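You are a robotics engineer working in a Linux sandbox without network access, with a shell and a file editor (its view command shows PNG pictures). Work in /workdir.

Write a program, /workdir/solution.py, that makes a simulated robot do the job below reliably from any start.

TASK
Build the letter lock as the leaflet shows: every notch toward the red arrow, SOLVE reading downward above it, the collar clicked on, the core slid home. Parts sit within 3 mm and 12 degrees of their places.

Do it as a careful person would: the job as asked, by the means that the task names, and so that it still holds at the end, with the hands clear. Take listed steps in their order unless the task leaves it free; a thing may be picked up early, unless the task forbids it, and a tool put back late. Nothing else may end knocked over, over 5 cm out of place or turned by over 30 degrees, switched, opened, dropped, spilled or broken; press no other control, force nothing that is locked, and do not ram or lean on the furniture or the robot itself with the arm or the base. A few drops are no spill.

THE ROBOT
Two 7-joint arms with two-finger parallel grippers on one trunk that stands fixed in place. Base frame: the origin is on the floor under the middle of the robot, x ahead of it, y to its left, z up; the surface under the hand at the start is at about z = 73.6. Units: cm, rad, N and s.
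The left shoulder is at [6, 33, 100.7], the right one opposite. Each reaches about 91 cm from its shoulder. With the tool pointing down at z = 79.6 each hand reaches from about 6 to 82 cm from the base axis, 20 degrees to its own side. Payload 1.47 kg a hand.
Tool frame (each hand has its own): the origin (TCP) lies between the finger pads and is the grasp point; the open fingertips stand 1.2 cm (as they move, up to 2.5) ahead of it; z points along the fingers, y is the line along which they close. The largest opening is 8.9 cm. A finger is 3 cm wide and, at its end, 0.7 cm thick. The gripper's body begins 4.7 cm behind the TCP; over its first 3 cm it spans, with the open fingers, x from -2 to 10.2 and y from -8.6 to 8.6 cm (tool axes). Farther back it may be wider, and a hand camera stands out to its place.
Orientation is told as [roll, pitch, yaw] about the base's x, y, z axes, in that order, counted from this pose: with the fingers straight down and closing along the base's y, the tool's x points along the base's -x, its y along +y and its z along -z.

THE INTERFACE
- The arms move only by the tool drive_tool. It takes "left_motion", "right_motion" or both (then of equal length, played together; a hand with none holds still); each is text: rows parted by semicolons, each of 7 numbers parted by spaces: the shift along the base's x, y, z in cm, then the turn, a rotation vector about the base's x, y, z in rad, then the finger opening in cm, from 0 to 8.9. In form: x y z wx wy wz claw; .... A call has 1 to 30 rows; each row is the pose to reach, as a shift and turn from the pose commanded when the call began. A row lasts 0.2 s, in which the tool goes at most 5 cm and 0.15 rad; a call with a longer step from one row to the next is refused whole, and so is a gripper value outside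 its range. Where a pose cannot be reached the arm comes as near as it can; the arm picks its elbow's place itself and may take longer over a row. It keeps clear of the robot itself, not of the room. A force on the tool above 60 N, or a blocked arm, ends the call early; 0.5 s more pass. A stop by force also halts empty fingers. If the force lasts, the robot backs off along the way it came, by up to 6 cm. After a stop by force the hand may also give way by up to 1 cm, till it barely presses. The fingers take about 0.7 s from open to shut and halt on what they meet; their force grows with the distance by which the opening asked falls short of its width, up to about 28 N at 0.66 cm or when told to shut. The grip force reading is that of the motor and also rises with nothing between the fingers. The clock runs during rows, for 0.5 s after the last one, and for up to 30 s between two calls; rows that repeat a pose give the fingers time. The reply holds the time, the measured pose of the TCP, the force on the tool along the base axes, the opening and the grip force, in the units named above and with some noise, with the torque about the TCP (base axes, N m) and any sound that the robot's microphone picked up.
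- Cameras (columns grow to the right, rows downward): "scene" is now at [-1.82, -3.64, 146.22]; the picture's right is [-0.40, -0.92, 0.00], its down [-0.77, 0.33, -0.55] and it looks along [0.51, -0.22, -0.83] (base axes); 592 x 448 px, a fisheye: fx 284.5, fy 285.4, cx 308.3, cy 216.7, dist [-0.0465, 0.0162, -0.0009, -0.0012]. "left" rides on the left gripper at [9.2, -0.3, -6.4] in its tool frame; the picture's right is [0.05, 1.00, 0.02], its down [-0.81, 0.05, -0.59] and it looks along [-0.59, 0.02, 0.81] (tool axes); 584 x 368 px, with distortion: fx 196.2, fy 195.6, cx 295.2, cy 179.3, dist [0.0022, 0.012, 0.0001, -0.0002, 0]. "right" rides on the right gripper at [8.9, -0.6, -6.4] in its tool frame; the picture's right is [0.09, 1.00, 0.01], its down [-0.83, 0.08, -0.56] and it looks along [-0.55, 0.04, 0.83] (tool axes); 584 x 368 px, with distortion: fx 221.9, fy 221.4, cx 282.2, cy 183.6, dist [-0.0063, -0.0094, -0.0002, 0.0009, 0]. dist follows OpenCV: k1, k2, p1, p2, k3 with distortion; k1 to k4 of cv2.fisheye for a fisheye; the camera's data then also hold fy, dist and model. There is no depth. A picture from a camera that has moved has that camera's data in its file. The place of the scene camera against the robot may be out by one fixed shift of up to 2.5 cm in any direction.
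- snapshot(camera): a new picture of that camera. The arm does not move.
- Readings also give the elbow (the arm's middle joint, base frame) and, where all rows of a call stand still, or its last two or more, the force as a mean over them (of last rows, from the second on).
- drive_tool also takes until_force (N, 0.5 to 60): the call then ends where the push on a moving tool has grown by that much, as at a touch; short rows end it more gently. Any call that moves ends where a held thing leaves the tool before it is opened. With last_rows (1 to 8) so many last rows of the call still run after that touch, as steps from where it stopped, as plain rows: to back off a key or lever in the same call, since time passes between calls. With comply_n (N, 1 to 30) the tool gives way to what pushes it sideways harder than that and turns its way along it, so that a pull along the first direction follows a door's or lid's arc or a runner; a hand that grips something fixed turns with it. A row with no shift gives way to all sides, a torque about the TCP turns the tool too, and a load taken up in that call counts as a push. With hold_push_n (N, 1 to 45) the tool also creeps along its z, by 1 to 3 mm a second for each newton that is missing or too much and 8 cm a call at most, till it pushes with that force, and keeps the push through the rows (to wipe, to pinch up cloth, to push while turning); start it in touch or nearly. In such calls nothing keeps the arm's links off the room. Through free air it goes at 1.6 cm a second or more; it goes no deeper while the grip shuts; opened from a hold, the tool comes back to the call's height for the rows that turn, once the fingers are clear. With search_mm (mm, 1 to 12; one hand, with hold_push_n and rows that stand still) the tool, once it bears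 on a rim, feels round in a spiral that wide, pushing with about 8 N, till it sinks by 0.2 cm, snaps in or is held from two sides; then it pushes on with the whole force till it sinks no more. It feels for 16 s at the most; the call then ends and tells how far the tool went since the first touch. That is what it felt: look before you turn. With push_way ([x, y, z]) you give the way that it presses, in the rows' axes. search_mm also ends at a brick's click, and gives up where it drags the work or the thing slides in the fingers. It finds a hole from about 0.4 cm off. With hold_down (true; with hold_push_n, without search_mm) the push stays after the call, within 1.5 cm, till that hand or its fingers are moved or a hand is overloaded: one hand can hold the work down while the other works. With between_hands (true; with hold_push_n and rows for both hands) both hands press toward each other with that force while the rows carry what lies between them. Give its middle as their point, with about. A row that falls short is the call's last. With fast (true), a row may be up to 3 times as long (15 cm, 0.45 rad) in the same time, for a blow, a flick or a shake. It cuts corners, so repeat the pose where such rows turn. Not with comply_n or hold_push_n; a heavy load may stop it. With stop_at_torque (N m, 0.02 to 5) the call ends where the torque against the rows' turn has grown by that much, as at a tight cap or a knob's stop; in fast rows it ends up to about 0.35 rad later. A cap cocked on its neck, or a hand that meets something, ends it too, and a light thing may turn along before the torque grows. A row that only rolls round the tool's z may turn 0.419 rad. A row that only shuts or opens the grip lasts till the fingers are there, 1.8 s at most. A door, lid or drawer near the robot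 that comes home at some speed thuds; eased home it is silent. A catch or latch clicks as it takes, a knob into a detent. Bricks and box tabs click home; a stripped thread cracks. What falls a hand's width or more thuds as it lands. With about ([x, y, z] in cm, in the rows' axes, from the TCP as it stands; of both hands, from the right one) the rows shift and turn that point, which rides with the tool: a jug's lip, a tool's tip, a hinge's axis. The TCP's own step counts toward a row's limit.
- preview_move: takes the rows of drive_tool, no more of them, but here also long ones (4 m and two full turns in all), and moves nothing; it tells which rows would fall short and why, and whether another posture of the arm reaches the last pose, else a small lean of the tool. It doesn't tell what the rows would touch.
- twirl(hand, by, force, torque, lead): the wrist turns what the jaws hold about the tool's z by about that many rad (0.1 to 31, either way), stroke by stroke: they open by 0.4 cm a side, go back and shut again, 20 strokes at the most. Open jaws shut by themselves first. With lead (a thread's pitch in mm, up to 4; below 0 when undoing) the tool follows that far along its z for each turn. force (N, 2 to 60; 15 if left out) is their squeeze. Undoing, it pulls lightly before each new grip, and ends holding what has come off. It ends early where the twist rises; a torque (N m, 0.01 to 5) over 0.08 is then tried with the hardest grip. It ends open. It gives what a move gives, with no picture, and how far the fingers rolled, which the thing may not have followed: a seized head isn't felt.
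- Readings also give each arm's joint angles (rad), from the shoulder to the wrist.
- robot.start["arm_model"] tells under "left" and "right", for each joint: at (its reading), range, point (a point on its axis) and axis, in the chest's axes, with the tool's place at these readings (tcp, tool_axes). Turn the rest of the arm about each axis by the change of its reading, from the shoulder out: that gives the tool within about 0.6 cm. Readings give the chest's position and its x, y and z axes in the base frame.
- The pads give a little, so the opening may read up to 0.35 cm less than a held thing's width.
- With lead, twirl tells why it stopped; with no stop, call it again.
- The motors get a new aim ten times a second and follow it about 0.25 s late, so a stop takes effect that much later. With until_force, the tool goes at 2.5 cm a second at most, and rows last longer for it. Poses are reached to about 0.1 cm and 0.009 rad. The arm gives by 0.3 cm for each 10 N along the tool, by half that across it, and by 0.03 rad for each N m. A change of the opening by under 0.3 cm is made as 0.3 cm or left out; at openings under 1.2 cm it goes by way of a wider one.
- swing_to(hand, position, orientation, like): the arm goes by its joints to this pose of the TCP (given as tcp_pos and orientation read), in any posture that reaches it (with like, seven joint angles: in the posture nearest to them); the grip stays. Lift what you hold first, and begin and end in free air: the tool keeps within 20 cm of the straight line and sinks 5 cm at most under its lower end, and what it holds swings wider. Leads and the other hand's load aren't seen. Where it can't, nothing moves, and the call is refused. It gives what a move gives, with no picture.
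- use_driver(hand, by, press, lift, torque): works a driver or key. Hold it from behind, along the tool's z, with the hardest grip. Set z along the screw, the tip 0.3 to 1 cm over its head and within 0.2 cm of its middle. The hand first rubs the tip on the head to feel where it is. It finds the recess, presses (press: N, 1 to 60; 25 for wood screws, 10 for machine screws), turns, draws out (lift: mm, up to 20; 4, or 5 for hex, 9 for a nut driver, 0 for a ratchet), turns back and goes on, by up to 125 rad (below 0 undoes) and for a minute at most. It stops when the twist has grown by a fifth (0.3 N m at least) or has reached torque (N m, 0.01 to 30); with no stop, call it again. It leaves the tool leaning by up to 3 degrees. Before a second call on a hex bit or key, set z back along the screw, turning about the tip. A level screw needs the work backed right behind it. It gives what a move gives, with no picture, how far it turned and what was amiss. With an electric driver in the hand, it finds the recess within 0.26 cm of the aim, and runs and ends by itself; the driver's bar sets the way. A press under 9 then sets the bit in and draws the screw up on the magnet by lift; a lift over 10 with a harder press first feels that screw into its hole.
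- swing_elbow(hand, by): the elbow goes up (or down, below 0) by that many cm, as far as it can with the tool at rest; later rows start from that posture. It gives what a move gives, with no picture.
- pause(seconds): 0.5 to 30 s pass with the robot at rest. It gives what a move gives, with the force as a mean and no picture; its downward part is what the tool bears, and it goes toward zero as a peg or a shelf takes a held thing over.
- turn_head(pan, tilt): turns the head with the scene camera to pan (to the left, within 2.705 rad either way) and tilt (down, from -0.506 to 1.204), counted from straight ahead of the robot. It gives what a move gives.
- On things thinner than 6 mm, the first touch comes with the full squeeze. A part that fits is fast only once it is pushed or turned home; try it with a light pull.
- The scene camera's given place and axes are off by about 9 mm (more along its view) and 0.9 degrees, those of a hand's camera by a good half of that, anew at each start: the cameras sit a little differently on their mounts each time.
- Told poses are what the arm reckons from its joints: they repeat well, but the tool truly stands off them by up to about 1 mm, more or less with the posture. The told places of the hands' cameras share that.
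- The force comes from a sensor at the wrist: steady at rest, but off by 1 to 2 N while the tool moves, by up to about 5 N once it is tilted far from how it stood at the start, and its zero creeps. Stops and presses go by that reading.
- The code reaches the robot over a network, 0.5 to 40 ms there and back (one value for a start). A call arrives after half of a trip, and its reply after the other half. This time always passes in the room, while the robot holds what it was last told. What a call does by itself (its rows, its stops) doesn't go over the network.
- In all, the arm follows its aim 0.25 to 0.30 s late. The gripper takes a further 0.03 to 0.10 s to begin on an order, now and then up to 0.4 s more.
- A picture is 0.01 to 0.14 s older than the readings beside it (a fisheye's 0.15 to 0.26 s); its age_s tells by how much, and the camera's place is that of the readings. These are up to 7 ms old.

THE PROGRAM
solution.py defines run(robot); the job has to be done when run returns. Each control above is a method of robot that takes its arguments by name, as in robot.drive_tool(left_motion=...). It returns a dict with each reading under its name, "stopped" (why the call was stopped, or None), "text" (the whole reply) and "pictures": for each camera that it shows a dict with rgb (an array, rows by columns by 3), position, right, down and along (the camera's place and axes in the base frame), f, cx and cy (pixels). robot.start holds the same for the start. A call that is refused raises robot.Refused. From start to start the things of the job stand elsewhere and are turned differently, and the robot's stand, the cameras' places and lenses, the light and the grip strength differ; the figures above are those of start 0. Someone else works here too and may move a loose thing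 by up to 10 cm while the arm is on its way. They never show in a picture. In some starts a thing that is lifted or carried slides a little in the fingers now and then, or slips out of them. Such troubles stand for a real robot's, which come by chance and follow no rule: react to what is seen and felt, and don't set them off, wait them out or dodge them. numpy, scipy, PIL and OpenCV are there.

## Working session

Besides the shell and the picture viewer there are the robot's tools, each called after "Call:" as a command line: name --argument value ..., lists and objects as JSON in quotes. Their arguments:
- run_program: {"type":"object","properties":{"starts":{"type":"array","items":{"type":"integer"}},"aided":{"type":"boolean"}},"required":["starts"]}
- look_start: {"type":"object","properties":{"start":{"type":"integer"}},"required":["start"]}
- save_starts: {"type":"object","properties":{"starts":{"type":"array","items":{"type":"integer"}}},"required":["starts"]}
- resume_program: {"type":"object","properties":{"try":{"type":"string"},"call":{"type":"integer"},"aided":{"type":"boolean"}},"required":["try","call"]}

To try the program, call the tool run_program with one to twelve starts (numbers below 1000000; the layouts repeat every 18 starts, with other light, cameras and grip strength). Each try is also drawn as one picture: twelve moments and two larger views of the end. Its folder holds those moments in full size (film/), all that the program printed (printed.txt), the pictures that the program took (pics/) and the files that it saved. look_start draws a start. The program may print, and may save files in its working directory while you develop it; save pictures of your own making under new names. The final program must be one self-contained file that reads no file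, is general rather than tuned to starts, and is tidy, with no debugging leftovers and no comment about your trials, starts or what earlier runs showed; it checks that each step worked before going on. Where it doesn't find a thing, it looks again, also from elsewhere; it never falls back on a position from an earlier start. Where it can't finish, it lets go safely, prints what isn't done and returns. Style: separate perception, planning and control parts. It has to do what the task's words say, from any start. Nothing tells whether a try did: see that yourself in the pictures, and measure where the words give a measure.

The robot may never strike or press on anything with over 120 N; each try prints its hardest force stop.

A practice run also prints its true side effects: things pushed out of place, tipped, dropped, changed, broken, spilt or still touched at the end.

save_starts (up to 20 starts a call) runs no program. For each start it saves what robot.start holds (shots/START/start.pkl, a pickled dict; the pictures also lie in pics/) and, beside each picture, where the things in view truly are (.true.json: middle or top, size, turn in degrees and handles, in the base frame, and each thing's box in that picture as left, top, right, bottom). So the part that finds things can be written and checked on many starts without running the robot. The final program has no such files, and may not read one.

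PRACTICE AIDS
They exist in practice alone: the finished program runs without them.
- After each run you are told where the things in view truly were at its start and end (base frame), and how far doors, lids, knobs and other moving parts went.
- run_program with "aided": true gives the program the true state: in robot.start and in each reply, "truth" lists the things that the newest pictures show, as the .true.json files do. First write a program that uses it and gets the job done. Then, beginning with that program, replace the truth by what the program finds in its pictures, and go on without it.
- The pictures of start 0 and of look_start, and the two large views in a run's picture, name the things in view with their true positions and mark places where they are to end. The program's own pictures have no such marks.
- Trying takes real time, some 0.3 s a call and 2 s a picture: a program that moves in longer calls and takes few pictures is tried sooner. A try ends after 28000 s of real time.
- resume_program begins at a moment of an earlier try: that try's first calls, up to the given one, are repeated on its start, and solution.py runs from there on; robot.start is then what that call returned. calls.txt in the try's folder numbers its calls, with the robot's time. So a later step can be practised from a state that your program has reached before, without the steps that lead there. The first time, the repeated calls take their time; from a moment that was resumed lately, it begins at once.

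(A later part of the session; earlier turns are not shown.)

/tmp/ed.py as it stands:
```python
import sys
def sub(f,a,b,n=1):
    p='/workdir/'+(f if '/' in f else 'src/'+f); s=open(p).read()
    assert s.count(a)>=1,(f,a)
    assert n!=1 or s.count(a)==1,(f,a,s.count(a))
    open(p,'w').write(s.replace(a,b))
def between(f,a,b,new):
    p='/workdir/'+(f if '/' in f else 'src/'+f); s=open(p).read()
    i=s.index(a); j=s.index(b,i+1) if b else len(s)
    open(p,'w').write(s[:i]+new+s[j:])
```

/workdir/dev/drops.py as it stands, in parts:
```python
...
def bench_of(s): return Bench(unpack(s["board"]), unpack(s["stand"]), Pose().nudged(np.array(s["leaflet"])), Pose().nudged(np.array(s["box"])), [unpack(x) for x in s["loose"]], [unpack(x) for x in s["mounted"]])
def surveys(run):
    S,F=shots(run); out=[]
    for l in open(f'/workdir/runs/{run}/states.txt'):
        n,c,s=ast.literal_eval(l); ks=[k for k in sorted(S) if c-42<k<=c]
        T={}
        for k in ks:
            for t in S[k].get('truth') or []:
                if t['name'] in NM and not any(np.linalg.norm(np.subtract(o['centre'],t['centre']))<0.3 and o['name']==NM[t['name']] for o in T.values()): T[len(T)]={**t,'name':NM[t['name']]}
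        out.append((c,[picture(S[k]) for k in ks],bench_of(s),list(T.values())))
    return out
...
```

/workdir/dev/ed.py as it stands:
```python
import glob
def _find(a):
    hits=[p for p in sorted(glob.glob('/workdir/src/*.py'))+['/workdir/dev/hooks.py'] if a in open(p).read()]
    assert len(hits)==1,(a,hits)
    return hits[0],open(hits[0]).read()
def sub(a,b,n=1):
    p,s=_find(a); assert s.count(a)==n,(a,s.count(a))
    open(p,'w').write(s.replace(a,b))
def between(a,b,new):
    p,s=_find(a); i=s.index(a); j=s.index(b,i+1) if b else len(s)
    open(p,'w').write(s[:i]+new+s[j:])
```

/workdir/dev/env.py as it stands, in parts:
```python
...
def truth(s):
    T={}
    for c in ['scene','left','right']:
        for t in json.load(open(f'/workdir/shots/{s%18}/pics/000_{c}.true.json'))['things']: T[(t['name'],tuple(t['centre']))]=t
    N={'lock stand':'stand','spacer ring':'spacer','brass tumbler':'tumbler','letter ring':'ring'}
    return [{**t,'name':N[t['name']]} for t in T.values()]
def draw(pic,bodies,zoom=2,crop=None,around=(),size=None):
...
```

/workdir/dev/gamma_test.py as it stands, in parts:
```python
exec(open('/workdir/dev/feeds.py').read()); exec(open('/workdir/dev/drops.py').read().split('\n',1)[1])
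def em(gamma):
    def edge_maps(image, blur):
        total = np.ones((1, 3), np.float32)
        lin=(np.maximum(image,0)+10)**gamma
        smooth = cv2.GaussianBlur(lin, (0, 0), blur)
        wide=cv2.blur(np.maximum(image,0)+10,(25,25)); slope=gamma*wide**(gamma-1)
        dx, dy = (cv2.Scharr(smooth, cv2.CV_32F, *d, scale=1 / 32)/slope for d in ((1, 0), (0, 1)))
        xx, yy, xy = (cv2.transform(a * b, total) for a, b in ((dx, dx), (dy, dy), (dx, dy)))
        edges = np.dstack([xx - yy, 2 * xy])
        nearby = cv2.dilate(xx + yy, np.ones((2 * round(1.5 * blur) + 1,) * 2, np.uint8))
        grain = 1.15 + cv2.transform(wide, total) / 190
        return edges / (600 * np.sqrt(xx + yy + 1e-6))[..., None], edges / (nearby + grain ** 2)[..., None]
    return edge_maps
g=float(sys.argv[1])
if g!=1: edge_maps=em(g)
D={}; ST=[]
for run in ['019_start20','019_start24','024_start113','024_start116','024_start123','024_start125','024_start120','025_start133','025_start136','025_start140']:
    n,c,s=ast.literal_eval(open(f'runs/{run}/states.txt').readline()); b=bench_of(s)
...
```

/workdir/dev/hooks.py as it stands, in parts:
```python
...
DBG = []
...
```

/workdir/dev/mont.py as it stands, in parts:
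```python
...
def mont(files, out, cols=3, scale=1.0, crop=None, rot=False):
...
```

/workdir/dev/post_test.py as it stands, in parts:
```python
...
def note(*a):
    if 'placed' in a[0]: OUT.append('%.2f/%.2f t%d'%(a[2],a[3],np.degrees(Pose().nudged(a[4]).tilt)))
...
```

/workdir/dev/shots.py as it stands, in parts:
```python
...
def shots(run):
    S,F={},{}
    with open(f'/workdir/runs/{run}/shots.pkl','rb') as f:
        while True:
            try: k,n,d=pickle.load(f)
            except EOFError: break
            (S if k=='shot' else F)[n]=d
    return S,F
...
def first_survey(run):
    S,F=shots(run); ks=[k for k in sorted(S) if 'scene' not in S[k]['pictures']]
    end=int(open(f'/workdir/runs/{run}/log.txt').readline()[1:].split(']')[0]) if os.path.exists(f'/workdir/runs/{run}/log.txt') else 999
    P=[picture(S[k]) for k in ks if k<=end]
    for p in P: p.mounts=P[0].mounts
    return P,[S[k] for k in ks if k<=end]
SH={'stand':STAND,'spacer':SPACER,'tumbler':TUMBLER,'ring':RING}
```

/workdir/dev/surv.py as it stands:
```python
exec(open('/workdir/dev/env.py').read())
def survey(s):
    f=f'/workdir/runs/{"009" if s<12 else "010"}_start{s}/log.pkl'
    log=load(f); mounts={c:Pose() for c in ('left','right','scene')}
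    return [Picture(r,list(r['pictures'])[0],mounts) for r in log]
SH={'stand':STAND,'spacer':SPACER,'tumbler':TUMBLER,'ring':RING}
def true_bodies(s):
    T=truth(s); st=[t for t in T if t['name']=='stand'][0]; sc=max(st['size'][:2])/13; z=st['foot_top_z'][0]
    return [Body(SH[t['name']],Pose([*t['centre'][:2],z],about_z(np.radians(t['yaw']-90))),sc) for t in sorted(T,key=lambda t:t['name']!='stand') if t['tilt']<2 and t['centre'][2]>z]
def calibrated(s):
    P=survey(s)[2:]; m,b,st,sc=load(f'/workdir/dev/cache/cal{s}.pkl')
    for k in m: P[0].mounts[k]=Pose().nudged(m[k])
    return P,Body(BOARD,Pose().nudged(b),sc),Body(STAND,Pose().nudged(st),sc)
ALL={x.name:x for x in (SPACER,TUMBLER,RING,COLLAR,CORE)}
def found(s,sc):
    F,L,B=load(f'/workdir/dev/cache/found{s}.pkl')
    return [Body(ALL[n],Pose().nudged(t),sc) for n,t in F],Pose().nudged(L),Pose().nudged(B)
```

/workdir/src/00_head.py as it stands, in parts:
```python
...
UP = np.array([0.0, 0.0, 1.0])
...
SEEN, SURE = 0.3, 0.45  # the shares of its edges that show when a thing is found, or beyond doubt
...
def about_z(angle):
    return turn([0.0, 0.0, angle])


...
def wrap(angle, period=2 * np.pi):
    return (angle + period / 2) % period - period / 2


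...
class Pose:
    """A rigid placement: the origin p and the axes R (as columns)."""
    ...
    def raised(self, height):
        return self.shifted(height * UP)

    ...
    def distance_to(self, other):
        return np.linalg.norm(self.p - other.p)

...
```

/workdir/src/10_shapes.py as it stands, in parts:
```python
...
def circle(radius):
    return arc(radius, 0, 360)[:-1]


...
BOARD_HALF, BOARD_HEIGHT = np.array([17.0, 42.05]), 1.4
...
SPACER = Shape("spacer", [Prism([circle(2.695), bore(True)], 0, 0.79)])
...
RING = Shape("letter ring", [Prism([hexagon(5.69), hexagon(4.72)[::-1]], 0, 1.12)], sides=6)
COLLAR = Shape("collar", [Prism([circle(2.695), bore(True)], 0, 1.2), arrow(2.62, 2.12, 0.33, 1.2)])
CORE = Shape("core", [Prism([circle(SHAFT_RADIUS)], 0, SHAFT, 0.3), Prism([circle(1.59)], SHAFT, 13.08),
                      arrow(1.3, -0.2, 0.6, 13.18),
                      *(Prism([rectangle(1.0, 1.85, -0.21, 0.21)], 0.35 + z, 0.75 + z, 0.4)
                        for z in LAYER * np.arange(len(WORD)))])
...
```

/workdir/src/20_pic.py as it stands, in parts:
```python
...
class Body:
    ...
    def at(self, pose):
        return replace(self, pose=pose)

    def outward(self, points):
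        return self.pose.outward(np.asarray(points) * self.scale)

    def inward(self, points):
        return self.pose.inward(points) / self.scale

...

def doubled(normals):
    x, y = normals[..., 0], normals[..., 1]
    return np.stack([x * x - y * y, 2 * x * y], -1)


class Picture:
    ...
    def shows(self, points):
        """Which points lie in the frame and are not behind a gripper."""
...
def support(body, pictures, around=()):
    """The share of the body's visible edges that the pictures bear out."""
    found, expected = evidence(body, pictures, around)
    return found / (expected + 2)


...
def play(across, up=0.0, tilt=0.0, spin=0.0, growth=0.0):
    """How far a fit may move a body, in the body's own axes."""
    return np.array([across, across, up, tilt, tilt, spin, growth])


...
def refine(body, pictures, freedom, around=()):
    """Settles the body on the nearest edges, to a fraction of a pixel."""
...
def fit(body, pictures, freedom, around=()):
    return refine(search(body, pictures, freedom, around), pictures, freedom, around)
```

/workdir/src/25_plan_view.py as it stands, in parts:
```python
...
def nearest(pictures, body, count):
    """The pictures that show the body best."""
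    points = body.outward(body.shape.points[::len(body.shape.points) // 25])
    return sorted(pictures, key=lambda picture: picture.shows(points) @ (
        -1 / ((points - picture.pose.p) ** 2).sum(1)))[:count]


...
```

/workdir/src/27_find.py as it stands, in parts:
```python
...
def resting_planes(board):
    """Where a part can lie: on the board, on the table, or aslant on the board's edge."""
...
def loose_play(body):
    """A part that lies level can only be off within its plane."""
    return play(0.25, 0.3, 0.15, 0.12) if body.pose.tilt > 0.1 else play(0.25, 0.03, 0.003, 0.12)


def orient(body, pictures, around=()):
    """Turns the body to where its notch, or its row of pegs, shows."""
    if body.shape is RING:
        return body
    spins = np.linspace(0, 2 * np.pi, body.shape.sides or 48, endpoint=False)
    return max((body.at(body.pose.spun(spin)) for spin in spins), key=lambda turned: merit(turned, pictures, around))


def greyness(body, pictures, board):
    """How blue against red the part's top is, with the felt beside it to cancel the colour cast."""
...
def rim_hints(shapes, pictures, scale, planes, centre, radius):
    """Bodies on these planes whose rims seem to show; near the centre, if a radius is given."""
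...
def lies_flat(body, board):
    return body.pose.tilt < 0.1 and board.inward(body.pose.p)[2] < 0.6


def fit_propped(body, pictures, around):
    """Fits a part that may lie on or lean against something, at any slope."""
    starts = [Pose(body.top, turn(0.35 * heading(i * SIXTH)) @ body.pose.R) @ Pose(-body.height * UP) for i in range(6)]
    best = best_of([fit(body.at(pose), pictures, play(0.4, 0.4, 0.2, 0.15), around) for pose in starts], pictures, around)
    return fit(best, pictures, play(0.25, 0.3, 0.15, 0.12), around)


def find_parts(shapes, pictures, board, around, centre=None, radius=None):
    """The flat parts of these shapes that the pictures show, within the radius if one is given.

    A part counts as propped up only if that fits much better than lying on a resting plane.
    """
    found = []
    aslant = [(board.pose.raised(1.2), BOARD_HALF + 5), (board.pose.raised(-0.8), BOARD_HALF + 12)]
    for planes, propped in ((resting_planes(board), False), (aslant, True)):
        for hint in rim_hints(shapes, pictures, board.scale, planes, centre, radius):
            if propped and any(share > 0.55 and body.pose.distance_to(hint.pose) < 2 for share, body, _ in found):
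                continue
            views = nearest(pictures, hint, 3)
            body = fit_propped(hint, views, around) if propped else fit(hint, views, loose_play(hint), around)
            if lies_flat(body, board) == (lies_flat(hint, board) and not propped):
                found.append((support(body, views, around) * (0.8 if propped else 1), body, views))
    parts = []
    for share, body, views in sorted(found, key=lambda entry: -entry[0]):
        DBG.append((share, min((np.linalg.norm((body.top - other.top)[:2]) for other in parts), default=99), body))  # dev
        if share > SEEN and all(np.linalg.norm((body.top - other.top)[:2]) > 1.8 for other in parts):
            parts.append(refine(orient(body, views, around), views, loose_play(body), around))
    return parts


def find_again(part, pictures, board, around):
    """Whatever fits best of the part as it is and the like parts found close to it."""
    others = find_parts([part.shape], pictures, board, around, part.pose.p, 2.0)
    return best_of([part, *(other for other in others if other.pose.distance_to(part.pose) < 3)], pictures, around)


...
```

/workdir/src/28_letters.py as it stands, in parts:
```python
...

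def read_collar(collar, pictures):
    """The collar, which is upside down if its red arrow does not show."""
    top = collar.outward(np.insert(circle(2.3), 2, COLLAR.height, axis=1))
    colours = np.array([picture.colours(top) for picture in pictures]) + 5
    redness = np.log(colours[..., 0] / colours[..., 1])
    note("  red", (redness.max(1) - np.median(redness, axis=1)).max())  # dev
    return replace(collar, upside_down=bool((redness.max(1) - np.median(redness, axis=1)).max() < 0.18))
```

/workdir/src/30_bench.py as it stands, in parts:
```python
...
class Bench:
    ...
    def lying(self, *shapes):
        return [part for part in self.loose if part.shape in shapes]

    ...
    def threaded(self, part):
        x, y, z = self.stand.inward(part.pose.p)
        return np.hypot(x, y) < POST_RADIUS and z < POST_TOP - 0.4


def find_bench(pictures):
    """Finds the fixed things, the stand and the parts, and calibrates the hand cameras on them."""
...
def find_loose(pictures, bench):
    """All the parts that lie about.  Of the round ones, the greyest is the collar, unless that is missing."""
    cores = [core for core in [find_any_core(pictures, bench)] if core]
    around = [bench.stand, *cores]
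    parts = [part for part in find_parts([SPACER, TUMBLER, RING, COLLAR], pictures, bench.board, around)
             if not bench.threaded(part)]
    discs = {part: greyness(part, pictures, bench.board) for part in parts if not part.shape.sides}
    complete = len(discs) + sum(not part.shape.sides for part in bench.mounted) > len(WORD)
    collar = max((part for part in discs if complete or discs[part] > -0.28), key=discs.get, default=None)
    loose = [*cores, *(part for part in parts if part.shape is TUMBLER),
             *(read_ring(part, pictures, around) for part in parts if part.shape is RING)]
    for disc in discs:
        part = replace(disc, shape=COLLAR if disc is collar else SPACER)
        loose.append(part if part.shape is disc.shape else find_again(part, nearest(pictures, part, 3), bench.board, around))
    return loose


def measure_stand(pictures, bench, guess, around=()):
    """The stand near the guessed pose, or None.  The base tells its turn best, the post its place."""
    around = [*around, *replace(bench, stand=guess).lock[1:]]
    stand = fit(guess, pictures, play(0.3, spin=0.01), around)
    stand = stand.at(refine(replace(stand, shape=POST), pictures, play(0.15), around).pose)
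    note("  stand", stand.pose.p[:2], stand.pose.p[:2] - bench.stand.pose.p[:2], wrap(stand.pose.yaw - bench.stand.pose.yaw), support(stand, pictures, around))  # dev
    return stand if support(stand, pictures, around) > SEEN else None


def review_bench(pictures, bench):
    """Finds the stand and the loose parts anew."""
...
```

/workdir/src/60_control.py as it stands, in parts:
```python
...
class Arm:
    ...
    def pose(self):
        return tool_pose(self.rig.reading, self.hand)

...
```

```bash
cd /workdir && cat > /tmp/e.py <<'EOF'
exec(open('/workdir/dev/ed.py').read())
between('def edge_maps(', 'def doubled(', '''def edge_maps(image, blur):
    """Edge direction (as a doubled angle) and strength, below 1: raw, and relative to nearby edges.

    The values are squared first, since what a lens blurs is the light itself.
    """
    level, light = cv2.blur(image + 10, (25, 25)), cv2.GaussianBlur((image + 10) ** 2, (0, 0), blur)
    dx, dy = (cv2.Scharr(light, cv2.CV_32F, *d, scale=1 / 64) / level for d in ((1, 0), (0, 1)))
    total = np.ones((1, 3), np.float32)
    xx, yy, xy = (cv2.transform(a * b, total) for a, b in ((dx, dx), (dy, dy), (dx, dy)))
    edges, energy = np.dstack([xx - yy, 2 * xy]), xx + yy + 1e-6
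    nearby = cv2.dilate(energy, np.ones((2 * round(1.5 * blur) + 1,) * 2, np.uint8))
    grain = 1.15 + cv2.transform(level, total) / 190
    return edges / (energy + 200 * np.sqrt(energy))[..., None], edges / (nearby + grain ** 2)[..., None]


''')
between('def find_parts(', 'def find_again(', '''def find_parts(shapes, pictures, board, around, centre=None, radius=None):
    """The flat parts of these shapes that the pictures show, within the radius if one is given.

    A part counts as propped up only if that fits much better than lying on a resting plane,
    and a ring goes before the tumbler whose outline it shows on its inside.
    """
    found = []
    aslant = [(board.pose.raised(1.2), BOARD_HALF + 5), (board.pose.raised(-0.8), BOARD_HALF + 12)]
    for planes, propped in ((resting_planes(board), False), (aslant, True)):
        for hint in rim_hints(shapes, pictures, board.scale, planes, centre, radius):
            if propped and any(share > 0.55 and body.pose.distance_to(hint.pose) < 2 for _, share, body, _ in found):
                continue
            views = nearest(pictures, hint, 3)
            body = fit_propped(hint, views, around) if propped else fit(hint, views, loose_play(hint), around)
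            if lies_flat(body, board) == (lies_flat(hint, board) and not propped):
                share = support(body, views, around) * (0.8 if propped else 1)
                odds = (1.3 if body.shape is RING else 1) * (0.8 if propped and body.pose.tilt < 0.12 else 1)
                found.append((odds * share, share, body, views))
    parts = []
    for _, share, body, views in sorted(found, key=lambda entry: -entry[0]):
        DBG.append((share, min((np.linalg.norm((body.top - other.top)[:2]) for other in parts), default=99), body))  # dev
        if share > SEEN and all(np.linalg.norm((body.top - other.top)[:2]) > 1.8 for other in parts):
            parts.append(refine(orient(body, views, around), views, loose_play(body), around))
    return parts


''')
EOF
python3 /tmp/e.py; cat > dev/survey_test.py <<'EOF'
exec(open('/workdir/dev/shots.py').read())
for run in sys.argv[1:]:
    P,_=first_survey(run); t0=time.time(); DBG.clear(); b=find_bench(P); T=truth(int(run.split('start')[1])); o=[]
    for t in T:
        if t['name']=='stand': continue
        dist=lambda x:np.linalg.norm((x.pose.outward(x.height/2*UP)-t['centre'])[:2])
        x=min(b.loose,key=dist); dy=abs(np.degrees(wrap(x.pose.yaw-np.radians(t['yaw']-90))))
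        if x.shape is not SH[t['name']] or dist(x)>0.4 or abs(np.degrees(x.pose.tilt)-t['tilt'])>3 or (dy>8 and x.shape is not RING) or x.upside_down: o.append((t['name'],x.shape.name,'%.2f'%dist(x),t['tilt'],round(np.degrees(x.pose.tilt)),round(dy),x.upside_down))
    near=lambda x:min(b.loose,key=lambda p:np.linalg.norm((p.top-x.top)[:2]))
    best={};riv=[]
    for s,a,x in DBG:
        p=near(x)
        if np.linalg.norm((p.top-x.top)[:2])<1.8:
            k=s*(1.3 if x.shape is RING else 1); best.setdefault(p,(k,s))
            if x.shape is not p.shape and (x.shape.sides or p.shape.sides): riv.append((k/best[p][0],p.shape.name[:3]+'>'+x.shape.name[:3]))
    g=sorted(round(float(greyness(x,P,b.board)),2) for x in b.lying(SPACER,COLLAR))
    print(run,len(b.loose),[(x.shape.name[:3],round(float(b.board.inward(x.pose.p)[2]),1),round(np.degrees(x.pose.tilt)),'%.2f'%support(x,nearest(P,x,4),[b.stand])) for x in b.lying(COLLAR,CORE)],o,'min %.2f'%min(v[1] for v in best.values()),'riv %.2f %s'%max(riv),'grey',g[-2:],'b/s %.2f %.2f'%(support(b.board,P),support(b.stand,P)),['%s %.2f/%.1f'%(x.shape.name[:3],s,a) for s,a,x in DBG if 0.25<s<0.35 and a>1.8 and not b.threaded(x)],flush=True); del P
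EOF
cat > dev/par2.sh <<'EOF'
#!/bin/bash
export OMP_NUM_THREADS=1 OPENBLAS_NUM_THREADS=1
s=$1; shift; a=("$@"); h=$(( (${#a[@]}+1)/2 ))
python3 $s "${a[@]:0:$h}" > /tmp/o1 2>&1 &
python3 $s "${a[@]:$h}" > /tmp/o2 2>&1
wait; cat /tmp/o1 /tmp/o2
EOF
bash dev/par2.sh dev/survey_test.py $(ls runs | grep -E '^02[45]')
```

```text
024_start108 17 [('cor', 0.0, 0, '0.49'), ('col', 0.0, 0, '0.60')] [] min 0.46 riv 0.61 tum>let grey [-0.39, -0.02] b/s 0.50 0.53 []
024_start109 17 [('cor', 0.0, 0, '0.48'), ('col', 0.0, 0, '0.54')] [] min 0.44 riv 0.62 tum>let grey [-0.54, -0.11] b/s 0.51 0.58 []
024_start113 17 [('cor', 0.0, 0, '0.48'), ('col', 0.0, 0, '0.57')] [] min 0.35 riv 0.65 spa>let grey [-0.5, -0.1] b/s 0.61 0.58 []
024_start115 17 [('cor', 0.0, 0, '0.48'), ('col', 0.0, 0, '0.56')] [] min 0.14 riv 1.00 cor>tum grey [-0.54, 0.09] b/s 0.53 0.54 []
024_start116 17 [('cor', 0.0, 0, '0.45'), ('col', 0.0, 0, '0.54')] [] min 0.46 riv 0.53 tum>let grey [-0.46, -0.07] b/s 0.50 0.54 []
024_start117 17 [('cor', 0.0, 0, '0.49'), ('col', 0.0, 0, '0.63')] [] min 0.37 riv 0.71 spa>tum grey [-0.52, -0.14] b/s 0.50 0.52 []
024_start118 17 [('cor', 0.0, 0, '0.52'), ('col', -0.0, 30, '0.50')] [] min 0.39 riv 0.61 spa>let grey [-0.45, -0.28] b/s 0.60 0.58 []
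024_start120 17 [('cor', 0.0, 0, '0.43'), ('col', 0.0, 0, '0.60')] [('ring', 'letter ring', '0.06', 0, 0, 60, True)] min 0.39 riv 0.79 tum>let grey [-0.49, -0.01] b/s 0.44 0.49 []
024_start121 17 [('cor', 0.0, 0, '0.50'), ('col', 0.0, 0, '0.58')] [] min 0.47 riv 0.60 tum>let grey [-0.48, -0.04] b/s 0.62 0.61 []
024_start122 17 [('cor', 0.0, 0, '0.46'), ('col', 0.0, 0, '0.48')] [('tumbler', 'tumbler', '0.44', 19, 0, 1, False)] min 0.40 riv 0.64 spa>let grey [-0.56, -0.14] b/s 0.48 0.49 []
024_start123 17 [('col', 0.0, 0, '0.58'), ('cor', -0.1, 58, '0.44')] [] min 0.46 riv 0.63 spa>let grey [-0.4, -0.1] b/s 0.57 0.53 []
024_start125 17 [('cor', 0.0, 0, '0.48'), ('col', 0.0, 0, '0.59')] [] min 0.44 riv 0.69 spa>let grey [-0.48, -0.13] b/s 0.53 0.51 []
025_start126 17 [('cor', 0.0, 0, '0.46'), ('col', 0.8, 8, '0.39')] [('ring', 'letter ring', '0.13', 0, 0, 60, True)] min 0.40 riv 0.81 let>tum grey [-0.39, -0.18] b/s 0.56 0.54 []
025_start128 17 [('cor', 0.0, 0, '0.50'), ('col', 0.0, 0, '0.60')] [] min 0.48 riv 0.53 spa>let grey [-0.46, 0.01] b/s 0.49 0.50 []
025_start129 17 [('cor', 0.0, 0, '0.43'), ('col', 0.0, 0, '0.54')] [('ring', 'letter ring', '0.07', 0, 0, 60, True)] min 0.32 riv 0.73 tum>col grey [-0.53, -0.01] b/s 0.46 0.56 ['tum 0.32/8.3']
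025_start133 17 [('cor', 0.0, 0, '0.43'), ('col', 0.0, 0, '0.49')] [] min 0.07 riv 1.00 cor>tum grey [-0.56, 0.02] b/s 0.52 0.52 []
025_start136 17 [('cor', 0.0, 0, '0.52'), ('col', 0.0, 0, '0.57')] [('spacer', 'spacer', '1.80', 0, 0, 0, False), ('tumbler', 'tumbler', '2.47', 0, 0, 110, False), ('ring', 'letter ring', '1.55', 0, 0, 0, False), ('spacer', 'spacer', '1.43', 0, 0, 0, False), ('tumbler', 'tumbler', '1.50', 0, 0, 1, False), ('ring', 'letter ring', '1.79', 0, 0, 0, False), ('spacer', 'spacer', '2.50', 0, 0, 1, False), ('tumbler', 'tumbler', '1.58', 0, 0, 74, False), ('ring', 'letter ring', '1.64', 0, 0, 157, False), ('spacer', 'spacer', '1.64', 0, 0, 1, False), ('tumbler', 'tumbler', '1.63', 0, 0, 1, False), ('ring', 'letter ring', '1.69', 0, 0, 0, False), ('spacer', 'spacer', '1.58', 0, 0, 1, False), ('tumbler', 'tumbler', '1.42', 0, 0, 1, False), ('ring', 'letter ring', '1.63', 0, 0, 1, False)] min 0.14 riv 1.00 cor>tum grey [-0.41, -0.09] b/s 0.57 0.53 []
025_start140 17 [('cor', 0.0, 0, '0.49'), ('col', 0.0, 0, '0.53')] [] min 0.44 riv 0.56 spa>let grey [-0.5, -0.13] b/s 0.49 0.49 []
```

```bash
cd /workdir && cat > /tmp/t.py <<'EOF'
exec(open('/workdir/dev/shots.py').read())
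P,_=first_survey('025_start126'); b=find_bench(P); c=b.lying(COLLAR)[0]; V=nearest(P,c,3); V5=nearest(P,c,5)
for s,a,x in DBG:
    if np.linalg.norm((x.top-c.top)[:2])<1.5 and not x.shape.sides: y=orient(x,V); print(x.shape.name,'%.2f'%s,b.board.inward(x.pose.p).round(2),'tilt %.2f'%x.pose.tilt,'oriented %.2f'%support(y,V),'five %.2f'%support(y,V5))
flat=fit(c.at(Pose([*c.pose.p[:2],b.board.pose.p[2]],about_z(c.pose.yaw))),V,play(.25,.03,.003,.12))
mont([draw(v,[x],crop=c,size=260) for x in (c,flat) for v in V5],'/tmp/a.png',5)
print([v.camera[0]+' %.2f %.2f'%(support(c,[v]),support(flat,[v])) for v in V5])
EOF
python3 /tmp/t.py
```

```text
spacer 0.40 [9.19 2.22 0.76] tilt 0.14 oriented 0.54 five 0.49
spacer 0.39 [9.18 2.21 0.78] tilt 0.14 oriented 0.54 five 0.48
collar 0.39 [ 9.2   2.14 -0.  ] tilt 0.00 oriented 0.44 five 0.49
spacer 0.38 [ 9.33  2.12 -0.02] tilt 0.00 oriented 0.45 five 0.44
collar 0.35 [9.31 2.21 0.24] tilt 0.16 oriented 0.50 five 0.45
collar 0.35 [9.27 2.26 0.34] tilt 0.17 oriented 0.50 five 0.43
collar 0.39 [ 9.2   2.13 -0.01] tilt 0.00 oriented 0.44 five 0.49
collar 0.36 [9.31 2.2  0.38] tilt 0.19 oriented 0.49 five 0.42
collar 0.35 [9.22 2.26 0.51] tilt 0.17 oriented 0.49 five 0.40
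['r 0.42 0.35', 'l 0.46 0.61', 'r 0.41 0.37', 'l 0.25 0.53', 'r 0.22 0.56']
```

View /tmp/a.png

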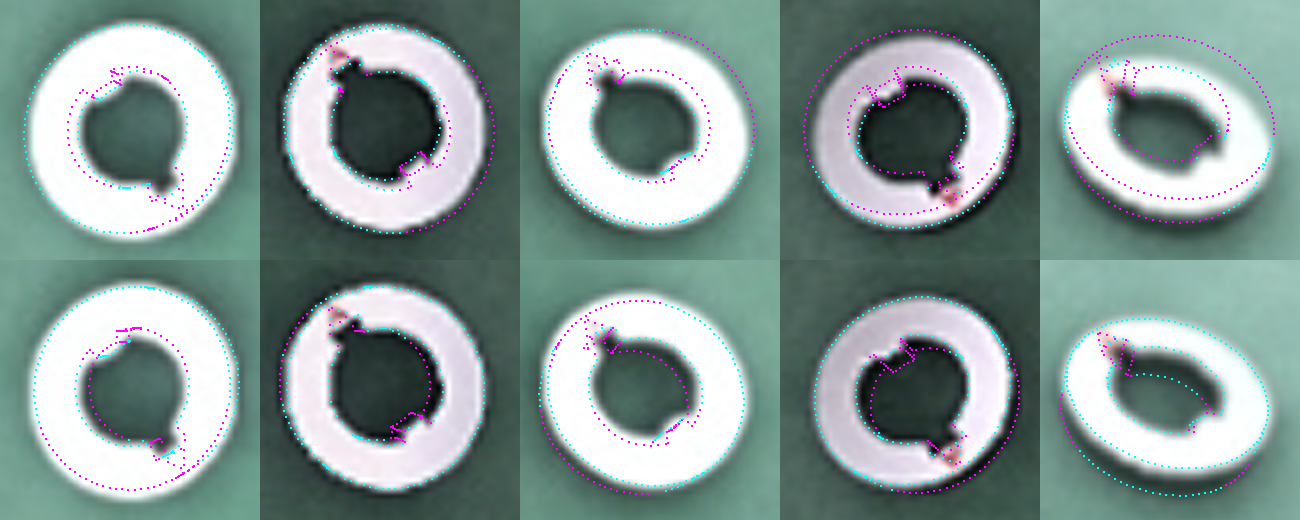

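```bash
cd /workdir && for r in runs/02[45]* runs/019*; do grep -hs "  red" $r/log.txt | awk '{printf "%s ", $3}'; echo -n "| "; done; echo; cat > /tmp/e.py <<'EOF'
exec(open('/workdir/dev/ed.py').read())
sub('views = nearest(pictures, hint, 3)','views = nearest(pictures, hint, 5)')
between('def read_collar(',None,'''def read_collar(collar, pictures):
    """The collar, which is upside down if its red arrow does not show, unless glare may hide that."""
    top, marks, glare = collar.outward(np.insert(circle(2.3), 2, COLLAR.height, axis=1)), [0.0], True
    for picture in (picture for picture in pictures if picture.shows(top)[0]):
        colours = picture.colours(top)
        redness = np.log((colours[:, 0] + 5) / (colours[:, 1] + 5))
        marks.append(redness[[-2, -1, 0, 1, 2]].max() - np.median(redness))
        glare &= np.median(colours.min(1)) > 240
    note("  red", np.array(marks[1:]), glare)  # dev
    return replace(collar, upside_down=bool(max(marks) < 0.12 and (collar.upside_down or not glare)))


''')
between('''    for disc in discs:
        part = replace(disc''','def measure_stand','''    for disc in discs:
        part, views = replace(disc, shape=COLLAR if disc is collar else SPACER), nearest(pictures, disc, 5)
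        if part.shape is not disc.shape:
            part = find_again(part, views, bench.board, around)
        loose.append(read_collar(part, views) if disc is collar else part)
    return loose


''')
EOF
python3 /tmp/e.py; sed -i '1a def note(*a):\n    if a[0]=="  red": print(a[1].round(2),end=" ")' dev/survey_test.py; time bash dev/par2.sh dev/survey_test.py $(ls runs | grep -E '^02[45]' | grep -v 136) | cut -c1-260
```

```text
| 0.875 1.448 1.328 | 0.922 1.005 0.529 0.520 | | 1.056 0.597 0.611 | 1.219 0.618 0.639 | | 1.129 1.247 1.262 | 1.201 0.532 0.571 | | 0.906 0.873 0.854 | 0.657 0.826 0.812 | | 0.999 1.028 1.126 | 0.435 0.793 0.822 | 0.844 0.574 1.023 0.954 | 0.674 1.163 1.120 | 0.498 0.829 0.911 0.636 0.684 | 0.907 1.216 1.172 | 0.457 0.661 0.577 | 1.454 1.563 1.521 | 1.017 0.989 0.931 | 
[0.38 0.28 0.34 0.38 0.45] 024_start108 17 [('cor', 0.0, 0, '0.49'), ('col', 0.0, 0, '0.60')] [] min 0.42 riv 0.57 tum>spa grey [-0.39, -0.02] b/s 0.50 0.53 []
[0.61 0.53 0.67 0.11 0.22] 024_start109 17 [('cor', 0.0, 0, '0.48'), ('col', 0.0, 0, '0.54')] [] min 0.44 riv 0.59 spa>let grey [-0.54, -0.11] b/s 0.51 0.58 []
[0.24 0.33 0.55 0.27 0.33] 024_start113 17 [('cor', 0.0, 0, '0.48'), ('col', 0.0, 0, '0.57')] [] min 0.35 riv 0.56 spa>let grey [-0.5, -0.1] b/s 0.61 0.58 []
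[0.53 0.73 0.63 0.31 0.49] 024_start115 17 [('cor', 0.0, 0, '0.48'), ('col', 0.0, 0, '0.56')] [] min 0.13 riv 1.00 cor>tum grey [-0.54, 0.09] b/s 0.53 0.54 []
[0.47 0.49 0.63 0.28 0.3 ] 024_start116 17 [('cor', 0.0, 0, '0.45'), ('col', 0.0, 0, '0.54')] [] min 0.42 riv 0.57 tum>col grey [-0.46, -0.07] b/s 0.50 0.54 []
[0.44 0.33 0.19 0.18 0.15] 024_start117 17 [('cor', 0.0, 0, '0.49'), ('col', 0.0, 0, '0.63')] [] min 0.33 riv 0.79 spa>tum grey [-0.52, -0.14] b/s 0.50 0.52 ['spa 0.33/9.4']
[0.56 0.41 0.53 0.33 0.05] 024_start118 17 [('cor', 0.0, 0, '0.52'), ('col', -0.0, 30, '0.50')] [] min 0.38 riv 0.57 spa>let grey [-0.45, -0.28] b/s 0.60 0.58 []
[0.29 0.4  0.31 0.08 0.04] 024_start120 17 [('cor', 0.0, 0, '0.43'), ('col', 0.0, 0, '0.60')] [('ring', 'letter ring', '0.06', 0, 0, 60, True)] min 0.38 riv 0.77 spa>let grey [-0.49, -0.01] b/s 0.44 0.49 []
[0.39 0.31 0.73 0.52 0.59] 024_start121 17 [('cor', 0.0, 0, '0.50'), ('col', 0.0, 0, '0.58')] [] min 0.47 riv 0.55 tum>let grey [-0.48, -0.04] b/s 0.62 0.61 []
[ 0.53  0.53  0.53  0.11 -0.05] 024_start122 17 [('cor', 0.0, 0, '0.46'), ('col', 0.0, 0, '0.48')] [('tumbler', 'tumbler', '0.45', 19, 0, 1, False)] min 0.41 riv 0.54 spa>let grey [-0.56, -0.14] b/s 0.48 0.49 []
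[0.43 0.56 0.71 0.32 0.42] 024_start123 17 [('col', 0.0, 0, '0.58'), ('cor', -0.1, 58, '0.44')] [] min 0.44 riv 0.64 spa>let grey [-0.4, -0.1] b/s 0.57 0.53 []
[0.27 0.41 0.54 0.37 0.23] 024_start125 17 [('cor', 0.0, 0, '0.48'), ('col', 0.0, 0, '0.59')] [] min 0.43 riv 0.64 spa>let grey [-0.48, -0.13] b/s 0.53 0.51 []
[0.01 0.29 0.03 0.36 0.17] 025_start126 17 [('cor', 0.0, 0, '0.46'), ('col', 0.0, 0, '0.47')] [] min 0.37 riv 0.79 spa>tum grey [-0.39, -0.18] b/s 0.56 0.54 []
[0.77 0.63 0.41 0.59 0.34] 025_start128 17 [('cor', 0.0, 0, '0.50'), ('col', 0.0, 0, '0.60')] [] min 0.46 riv 0.51 spa>let grey [-0.46, 0.01] b/s 0.49 0.50 []
[0.17 0.51 0.5  0.66 0.45] 025_start129 17 [('cor', 0.0, 0, '0.43'), ('col', 0.0, 0, '0.54')] [('ring', 'letter ring', '0.07', 0, 0, 60, True)] min 0.32 riv 0.76 tum>col grey [-0.53, -0.01] b/s 0.46 0.56 ['tum 0.32/8.3']
[0.67 0.32 0.67 0.33 0.31] 025_start133 17 [('cor', 0.0, 0, '0.43'), ('col', 0.0, 0, '0.49')] [] min 0.11 riv 1.00 cor>tum grey [-0.56, 0.02] b/s 0.52 0.52 []
[0.45 0.4  0.62 0.17 0.01] 025_start140 17 [('cor', 0.0, 0, '0.49'), ('col', 0.0, 0, '0.53')] [('spacer', 'spacer', '0.04', 27, 26, 180, False)] min 0.46 riv 0.59 tum>col grey [-0.5, -0.13] b/s 0.49 0.49 []
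real	6m56.702s
user	13m34.172s
sys	0m3.846s
```

```bash
cd /workdir; grep -s survey runs/02[45]*/log.txt runs/019*/log.txt | awk '$3!=$5' | cut -c1-70; sed -n '/TROUBLE spacer 5/,+14p' runs/025_start140/log.txt | cut -c1-150;  grep -B6 'TROUBLE spacer 5' runs/025_start140/log.txt | cut -c1-150; cat > dev/later_test.py <<'EOF'
exec(open('/workdir/dev/drops.py').read())
import re
for run in sys.argv[1:]:
    S,F=shots(run); states=[ast.literal_eval(l) for l in open(f'runs/{run}/states.txt')]
    for l in [l for l in open(f'runs/{run}/log.txt') if 'survey' in l][1:][-3:]:
        c=int(l[1:l.index(']')]); s=([x for x in states if x[1]<=c] or states)[-1][2]; b=bench_of(s)
        P=[picture(S[k]) for k in sorted(S) if c-42<k<=c]; DBG.clear(); review_bench(P,b)
        print(run,l.split(' [')[0],'now',len(b.loose),'flipped',[x.shape.name for x in b.loose if x.upside_down],['%s %.2f/%.1f %s %.1f'%(x.shape.name[:3],s,a,b.stand.inward(x.pose.p).round(1),x.pose.tilt) for s,a,x in DBG if 0.23<s<0.35 and a>1.8 and not b.threaded(x)][:4],flush=True); del P
EOF
bash dev/par2.sh dev/later_test.py 024_start109 024_start113 024_start116 024_start125 025_start140 025_start128 025_start129 025_start133 025_start126 | cut -c1-300
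```

```text
runs/024_start109/log.txt:[735] survey 1 of 2 [47.484  6.631 75.655] 0
runs/024_start113/log.txt:[250] survey 14 of 15 [ 53.484 -18.449  75.4
runs/025_start128/log.txt:[323] survey 12 of 13 [45.465  1.398 76.384]
runs/019_start21/log.txt:[625] survey 1 of 2 [43.961 -4.333 75.726] 0.
[458] TROUBLE spacer 5 no spacer can be reached
[502]   stand [43.225 -3.313] [-0.053  0.063] -0.008 0.471
[502] survey 5 of 5 [43.225 -3.313 76.312] 0.980
[502] spacer 5 left spacer [76.272 15.03  76.129] tilt 0.457 grip [-0.   -0.75] 1.300
[507]   seen [ 0.008 -0.021  0.016 -0.011 -0.133 -0.044] 0.556
[510]   gap 0.001 force [0.6 0.6 2.7] grip 27.300
[516]   held [-0.047  0.06  -0.046 -0.006  0.079  0.006] 0.527
[516]   stand [43.245 -3.325] [ 0.02  -0.012] 0.001 0.569
[519]   held [-0.015  0.001  0.056  0.009  0.008  0.001] 0.539
[519]   stand [43.213 -3.311] [-0.032  0.015] -0.001 0.585
[523]  fed [ 0.034 -0.014  0.116] m 3.195 s 0.000 [0. 0.] 0.000 [0.7 0.  1.7]
[525]   stand [43.208 -3.323] [-0.005 -0.012] -0.003 0.581
[529]   stand [43.236 -3.304] [0.028 0.018] -0.002 0.596
[529]   placed [ 0.01  -0.018  0.009  0.001  0.004  0.033] 0.519 0.519 [ 0.01  -0.018  0.009  0.001  0.004  0.033]
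[529] tumbler 5 left tumbler [46.332 12.455 76.326] tilt 0.002 grip [-0.524 -0.   ] 1.300
[444]   red 0.498
[444]   seen [ 0.032  0.029  0.026 -0.001  0.     0.01 ] 0.602
[447]   gap 0.031 force [-0.7  0.5  2.1] grip 27.400
[449]  lay down [48.593 24.061 76.312]  [ 2.879 -0.001 -0.002]
[454]   red 0.829
[454]   held [-0.004 -0.047 -0.    -0.012 -0.003  0.003] 0.569
[458] TROUBLE spacer 5 no spacer can be reached
024_start109 [450] survey 7 of 7 now 7 flipped [] []
024_start109 [629] survey 3 of 3 now 3 flipped [] []
024_start109 [735] survey 1 of 2 now 1 flipped [] []
024_start113 [250] survey 14 of 15 now 14 flipped [] ['tum 0.23/13.4 [-3.7 -5.4  0.3] 0.4']
024_start113 [712] survey 2 of 2 now 2 flipped [] ['tum 0.27/33.3 [-3.7  5.1  0.6] 0.2']
024_start116 [592] survey 2 of 2 now 1 flipped [] []
024_start125 [167] survey 15 of 15 now 15 flipped [] []
025_start140 [502] survey 5 of 5 now 5 flipped [] []
025_start128 [259] survey 13 of 13 now 13 flipped [] []
025_start128 [323] survey 12 of 13 now 12 flipped [] []
025_start128 [381] survey 12 of 12 now 12 flipped [] []
025_start129 [502] survey 4 of 4 now 4 flipped [] []
025_start133 [322] survey 9 of 9 now 9 flipped [] []
025_start133 [583] survey 2 of 2 now 2 flipped [] ['tum 0.28/14.1 [ 3.9 -4.   0.4] 0.3']
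025_start126 [1508] survey 13 of 13 now 13 flipped [] []
025_start126 [1599] survey 13 of 13 now 13 flipped [] []
025_start126 [1641] survey 13 of 13 now 13 flipped [] []
```

```bash
cd /workdir && grep -n -E "^\[[0-9]+\] (spacer 5|collar)|lay down" runs/025_start140/log.txt | cut -c1-130; cat dev/plan_test.py; SZ=450 python3 dev/shots.py 025_start140 507f 13f
```

```text
168:[405] spacer 5 left spacer [76.345 15.01  75.985] tilt 0.458 grip [-2.618 -0.75 ] 1.300
170:[412] spacer 5 left spacer [76.233 15.026 76.098] tilt 0.537 grip [-0.   -0.75] 1.300
172:[418] spacer 5 left tumbler [72.891  8.67  76.312] tilt 0.000 grip [-0.524 -0.25 ] 1.300
175:[429]  lay down [46.266 12.534 76.312]  [ 2.619 -0.25  -0.004]
177:[438] spacer 5 left collar [76.466 25.533 76.312] tilt 0.000 grip [-1.309 -0.   ] 1.300
181:[449]  lay down [48.593 24.061 76.312]  [ 2.879 -0.001 -0.002]
187:[502] spacer 5 left spacer [76.272 15.03  76.129] tilt 0.457 grip [-0.   -0.75] 1.300
230:[593] collar left collar [48.617 24.09  76.323] tilt 0.002 grip [-1.047 -0.   ] 1.300
exec(open('/workdir/dev/surv.py').read())
class FA:
    def __init__(s,start,h,b):
        s.hand=h; s.load=None; s.chain=Kinematics(start,h); s.aim,s.joints=rest_leg(s,b); s.pose=s.aim; s.gap=7
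    def go(s,route):
        for g,q in route:
            s.joints=q if q is not None else s.chain.track(stroke(s.aim,g),s.joints)[-1]; s.pose=s.aim=g
def setup(s):
    P,b,st=calibrated(s); F,L,B=found(s,b.scale); T=truth(s)
    for i,x in enumerate(F):
        if x.shape is RING:
            t=min(T,key=lambda t:np.linalg.norm(t['centre']-x.pose.p)); F[i]=x.at(x.pose.spun(np.radians(t['yaw']-90)-x.pose.yaw))
    D=sorted([x for x in F if x.shape in(SPACER,COLLAR)],key=lambda x:greyness(x,P,b))
    for x in D: x.shape=COLLAR if x is D[-1] else SPACER
    if os.environ.get('FLIP'):
        for x in [D[-1],*[x for x in F if x.shape is RING][:2]]: x.upside_down=True
    bench=Bench(b,st,L,B,F); start=load(f'/workdir/shots/{s}/start.pkl'); arms={h:FA(start,h,b) for h in HANDS}
    return bench,arms,Planner(arms,bench)
def simulate(bench,arms,pl):
    out=[]; st=bench.stand
    def go(a,goal):
        o=arms[OTHER[a.hand]]; r=rest_leg(o,bench.board)[0]
        if o.aim.distance_to(r)>4: o.go(pl.route(o.hand,r))
        a.go(pl.route(a.hand,goal))
    for step in leaflet_steps():
        for k in range(6):
            try:
                pk=pl.next_pick(step); a=arms[pk.hand]; o='%s%d'%(pk.hand[0],round(10*tool_angles(pk.held_by.R)[1]))+{1.3:'',1.0:"'",.6:'"'}[pk.spread]; a.gap=pk.opening
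                go(a,pk.hover); a.go([(pk.tool,None),(pk.tool.raised(2),None)]); bench.loose.remove(pk.part); a.load=pk.part.at(pk.held_by.inverse()); a.gap=pk.part.width
                if pk.part.shape is step.shape and pl.can_mount(pk,step):
                    go(a,step.pose(st,ABOVE_POST)@pk.held_by); a.load=None; out.append(o); break
                sp=pl.stopover(pk,step); go(a,sp.tool.raised(HOVER)); a.load=None; bench.loose.append(sp.part if not sp.turns_over else Body(sp.part.shape,Pose([*(sp.part.pose.p-3*heading(tool_angles(sp.tool.R)[0]))[:2],bench.board.pose.p[2]],about_z(1.0)),bench.scale)); o+='FLIP%d'%(10*tool_angles(sp.tool.R)[0]) if sp.turns_over else ''; out.append(o+'(%s->%s)'%(pk.part.shape.name,sp.part.pose.p[:2].round()))
            except Trouble as e:
                out.append('!!%s %s %s'%(step.name,e,[x.pose.p.round() for x in bench.lying(step.shape)]))
                for a in arms.values(): a.load=None
                if 'reached' in str(e): bench.loose.remove(bench.lying(step.shape)[0])
                break
        bench.mounted.append(step.part(st).at(st.pose.inverse()@step.pose(st,step.level)))
    return out
if sys.argv[0].endswith('plan_test.py'):
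  for s in map(int,sys.argv[1:]):
    t0=time.time(); print(s,*simulate(*setup(s)),'%.0fs'%(time.time()-t0))
```

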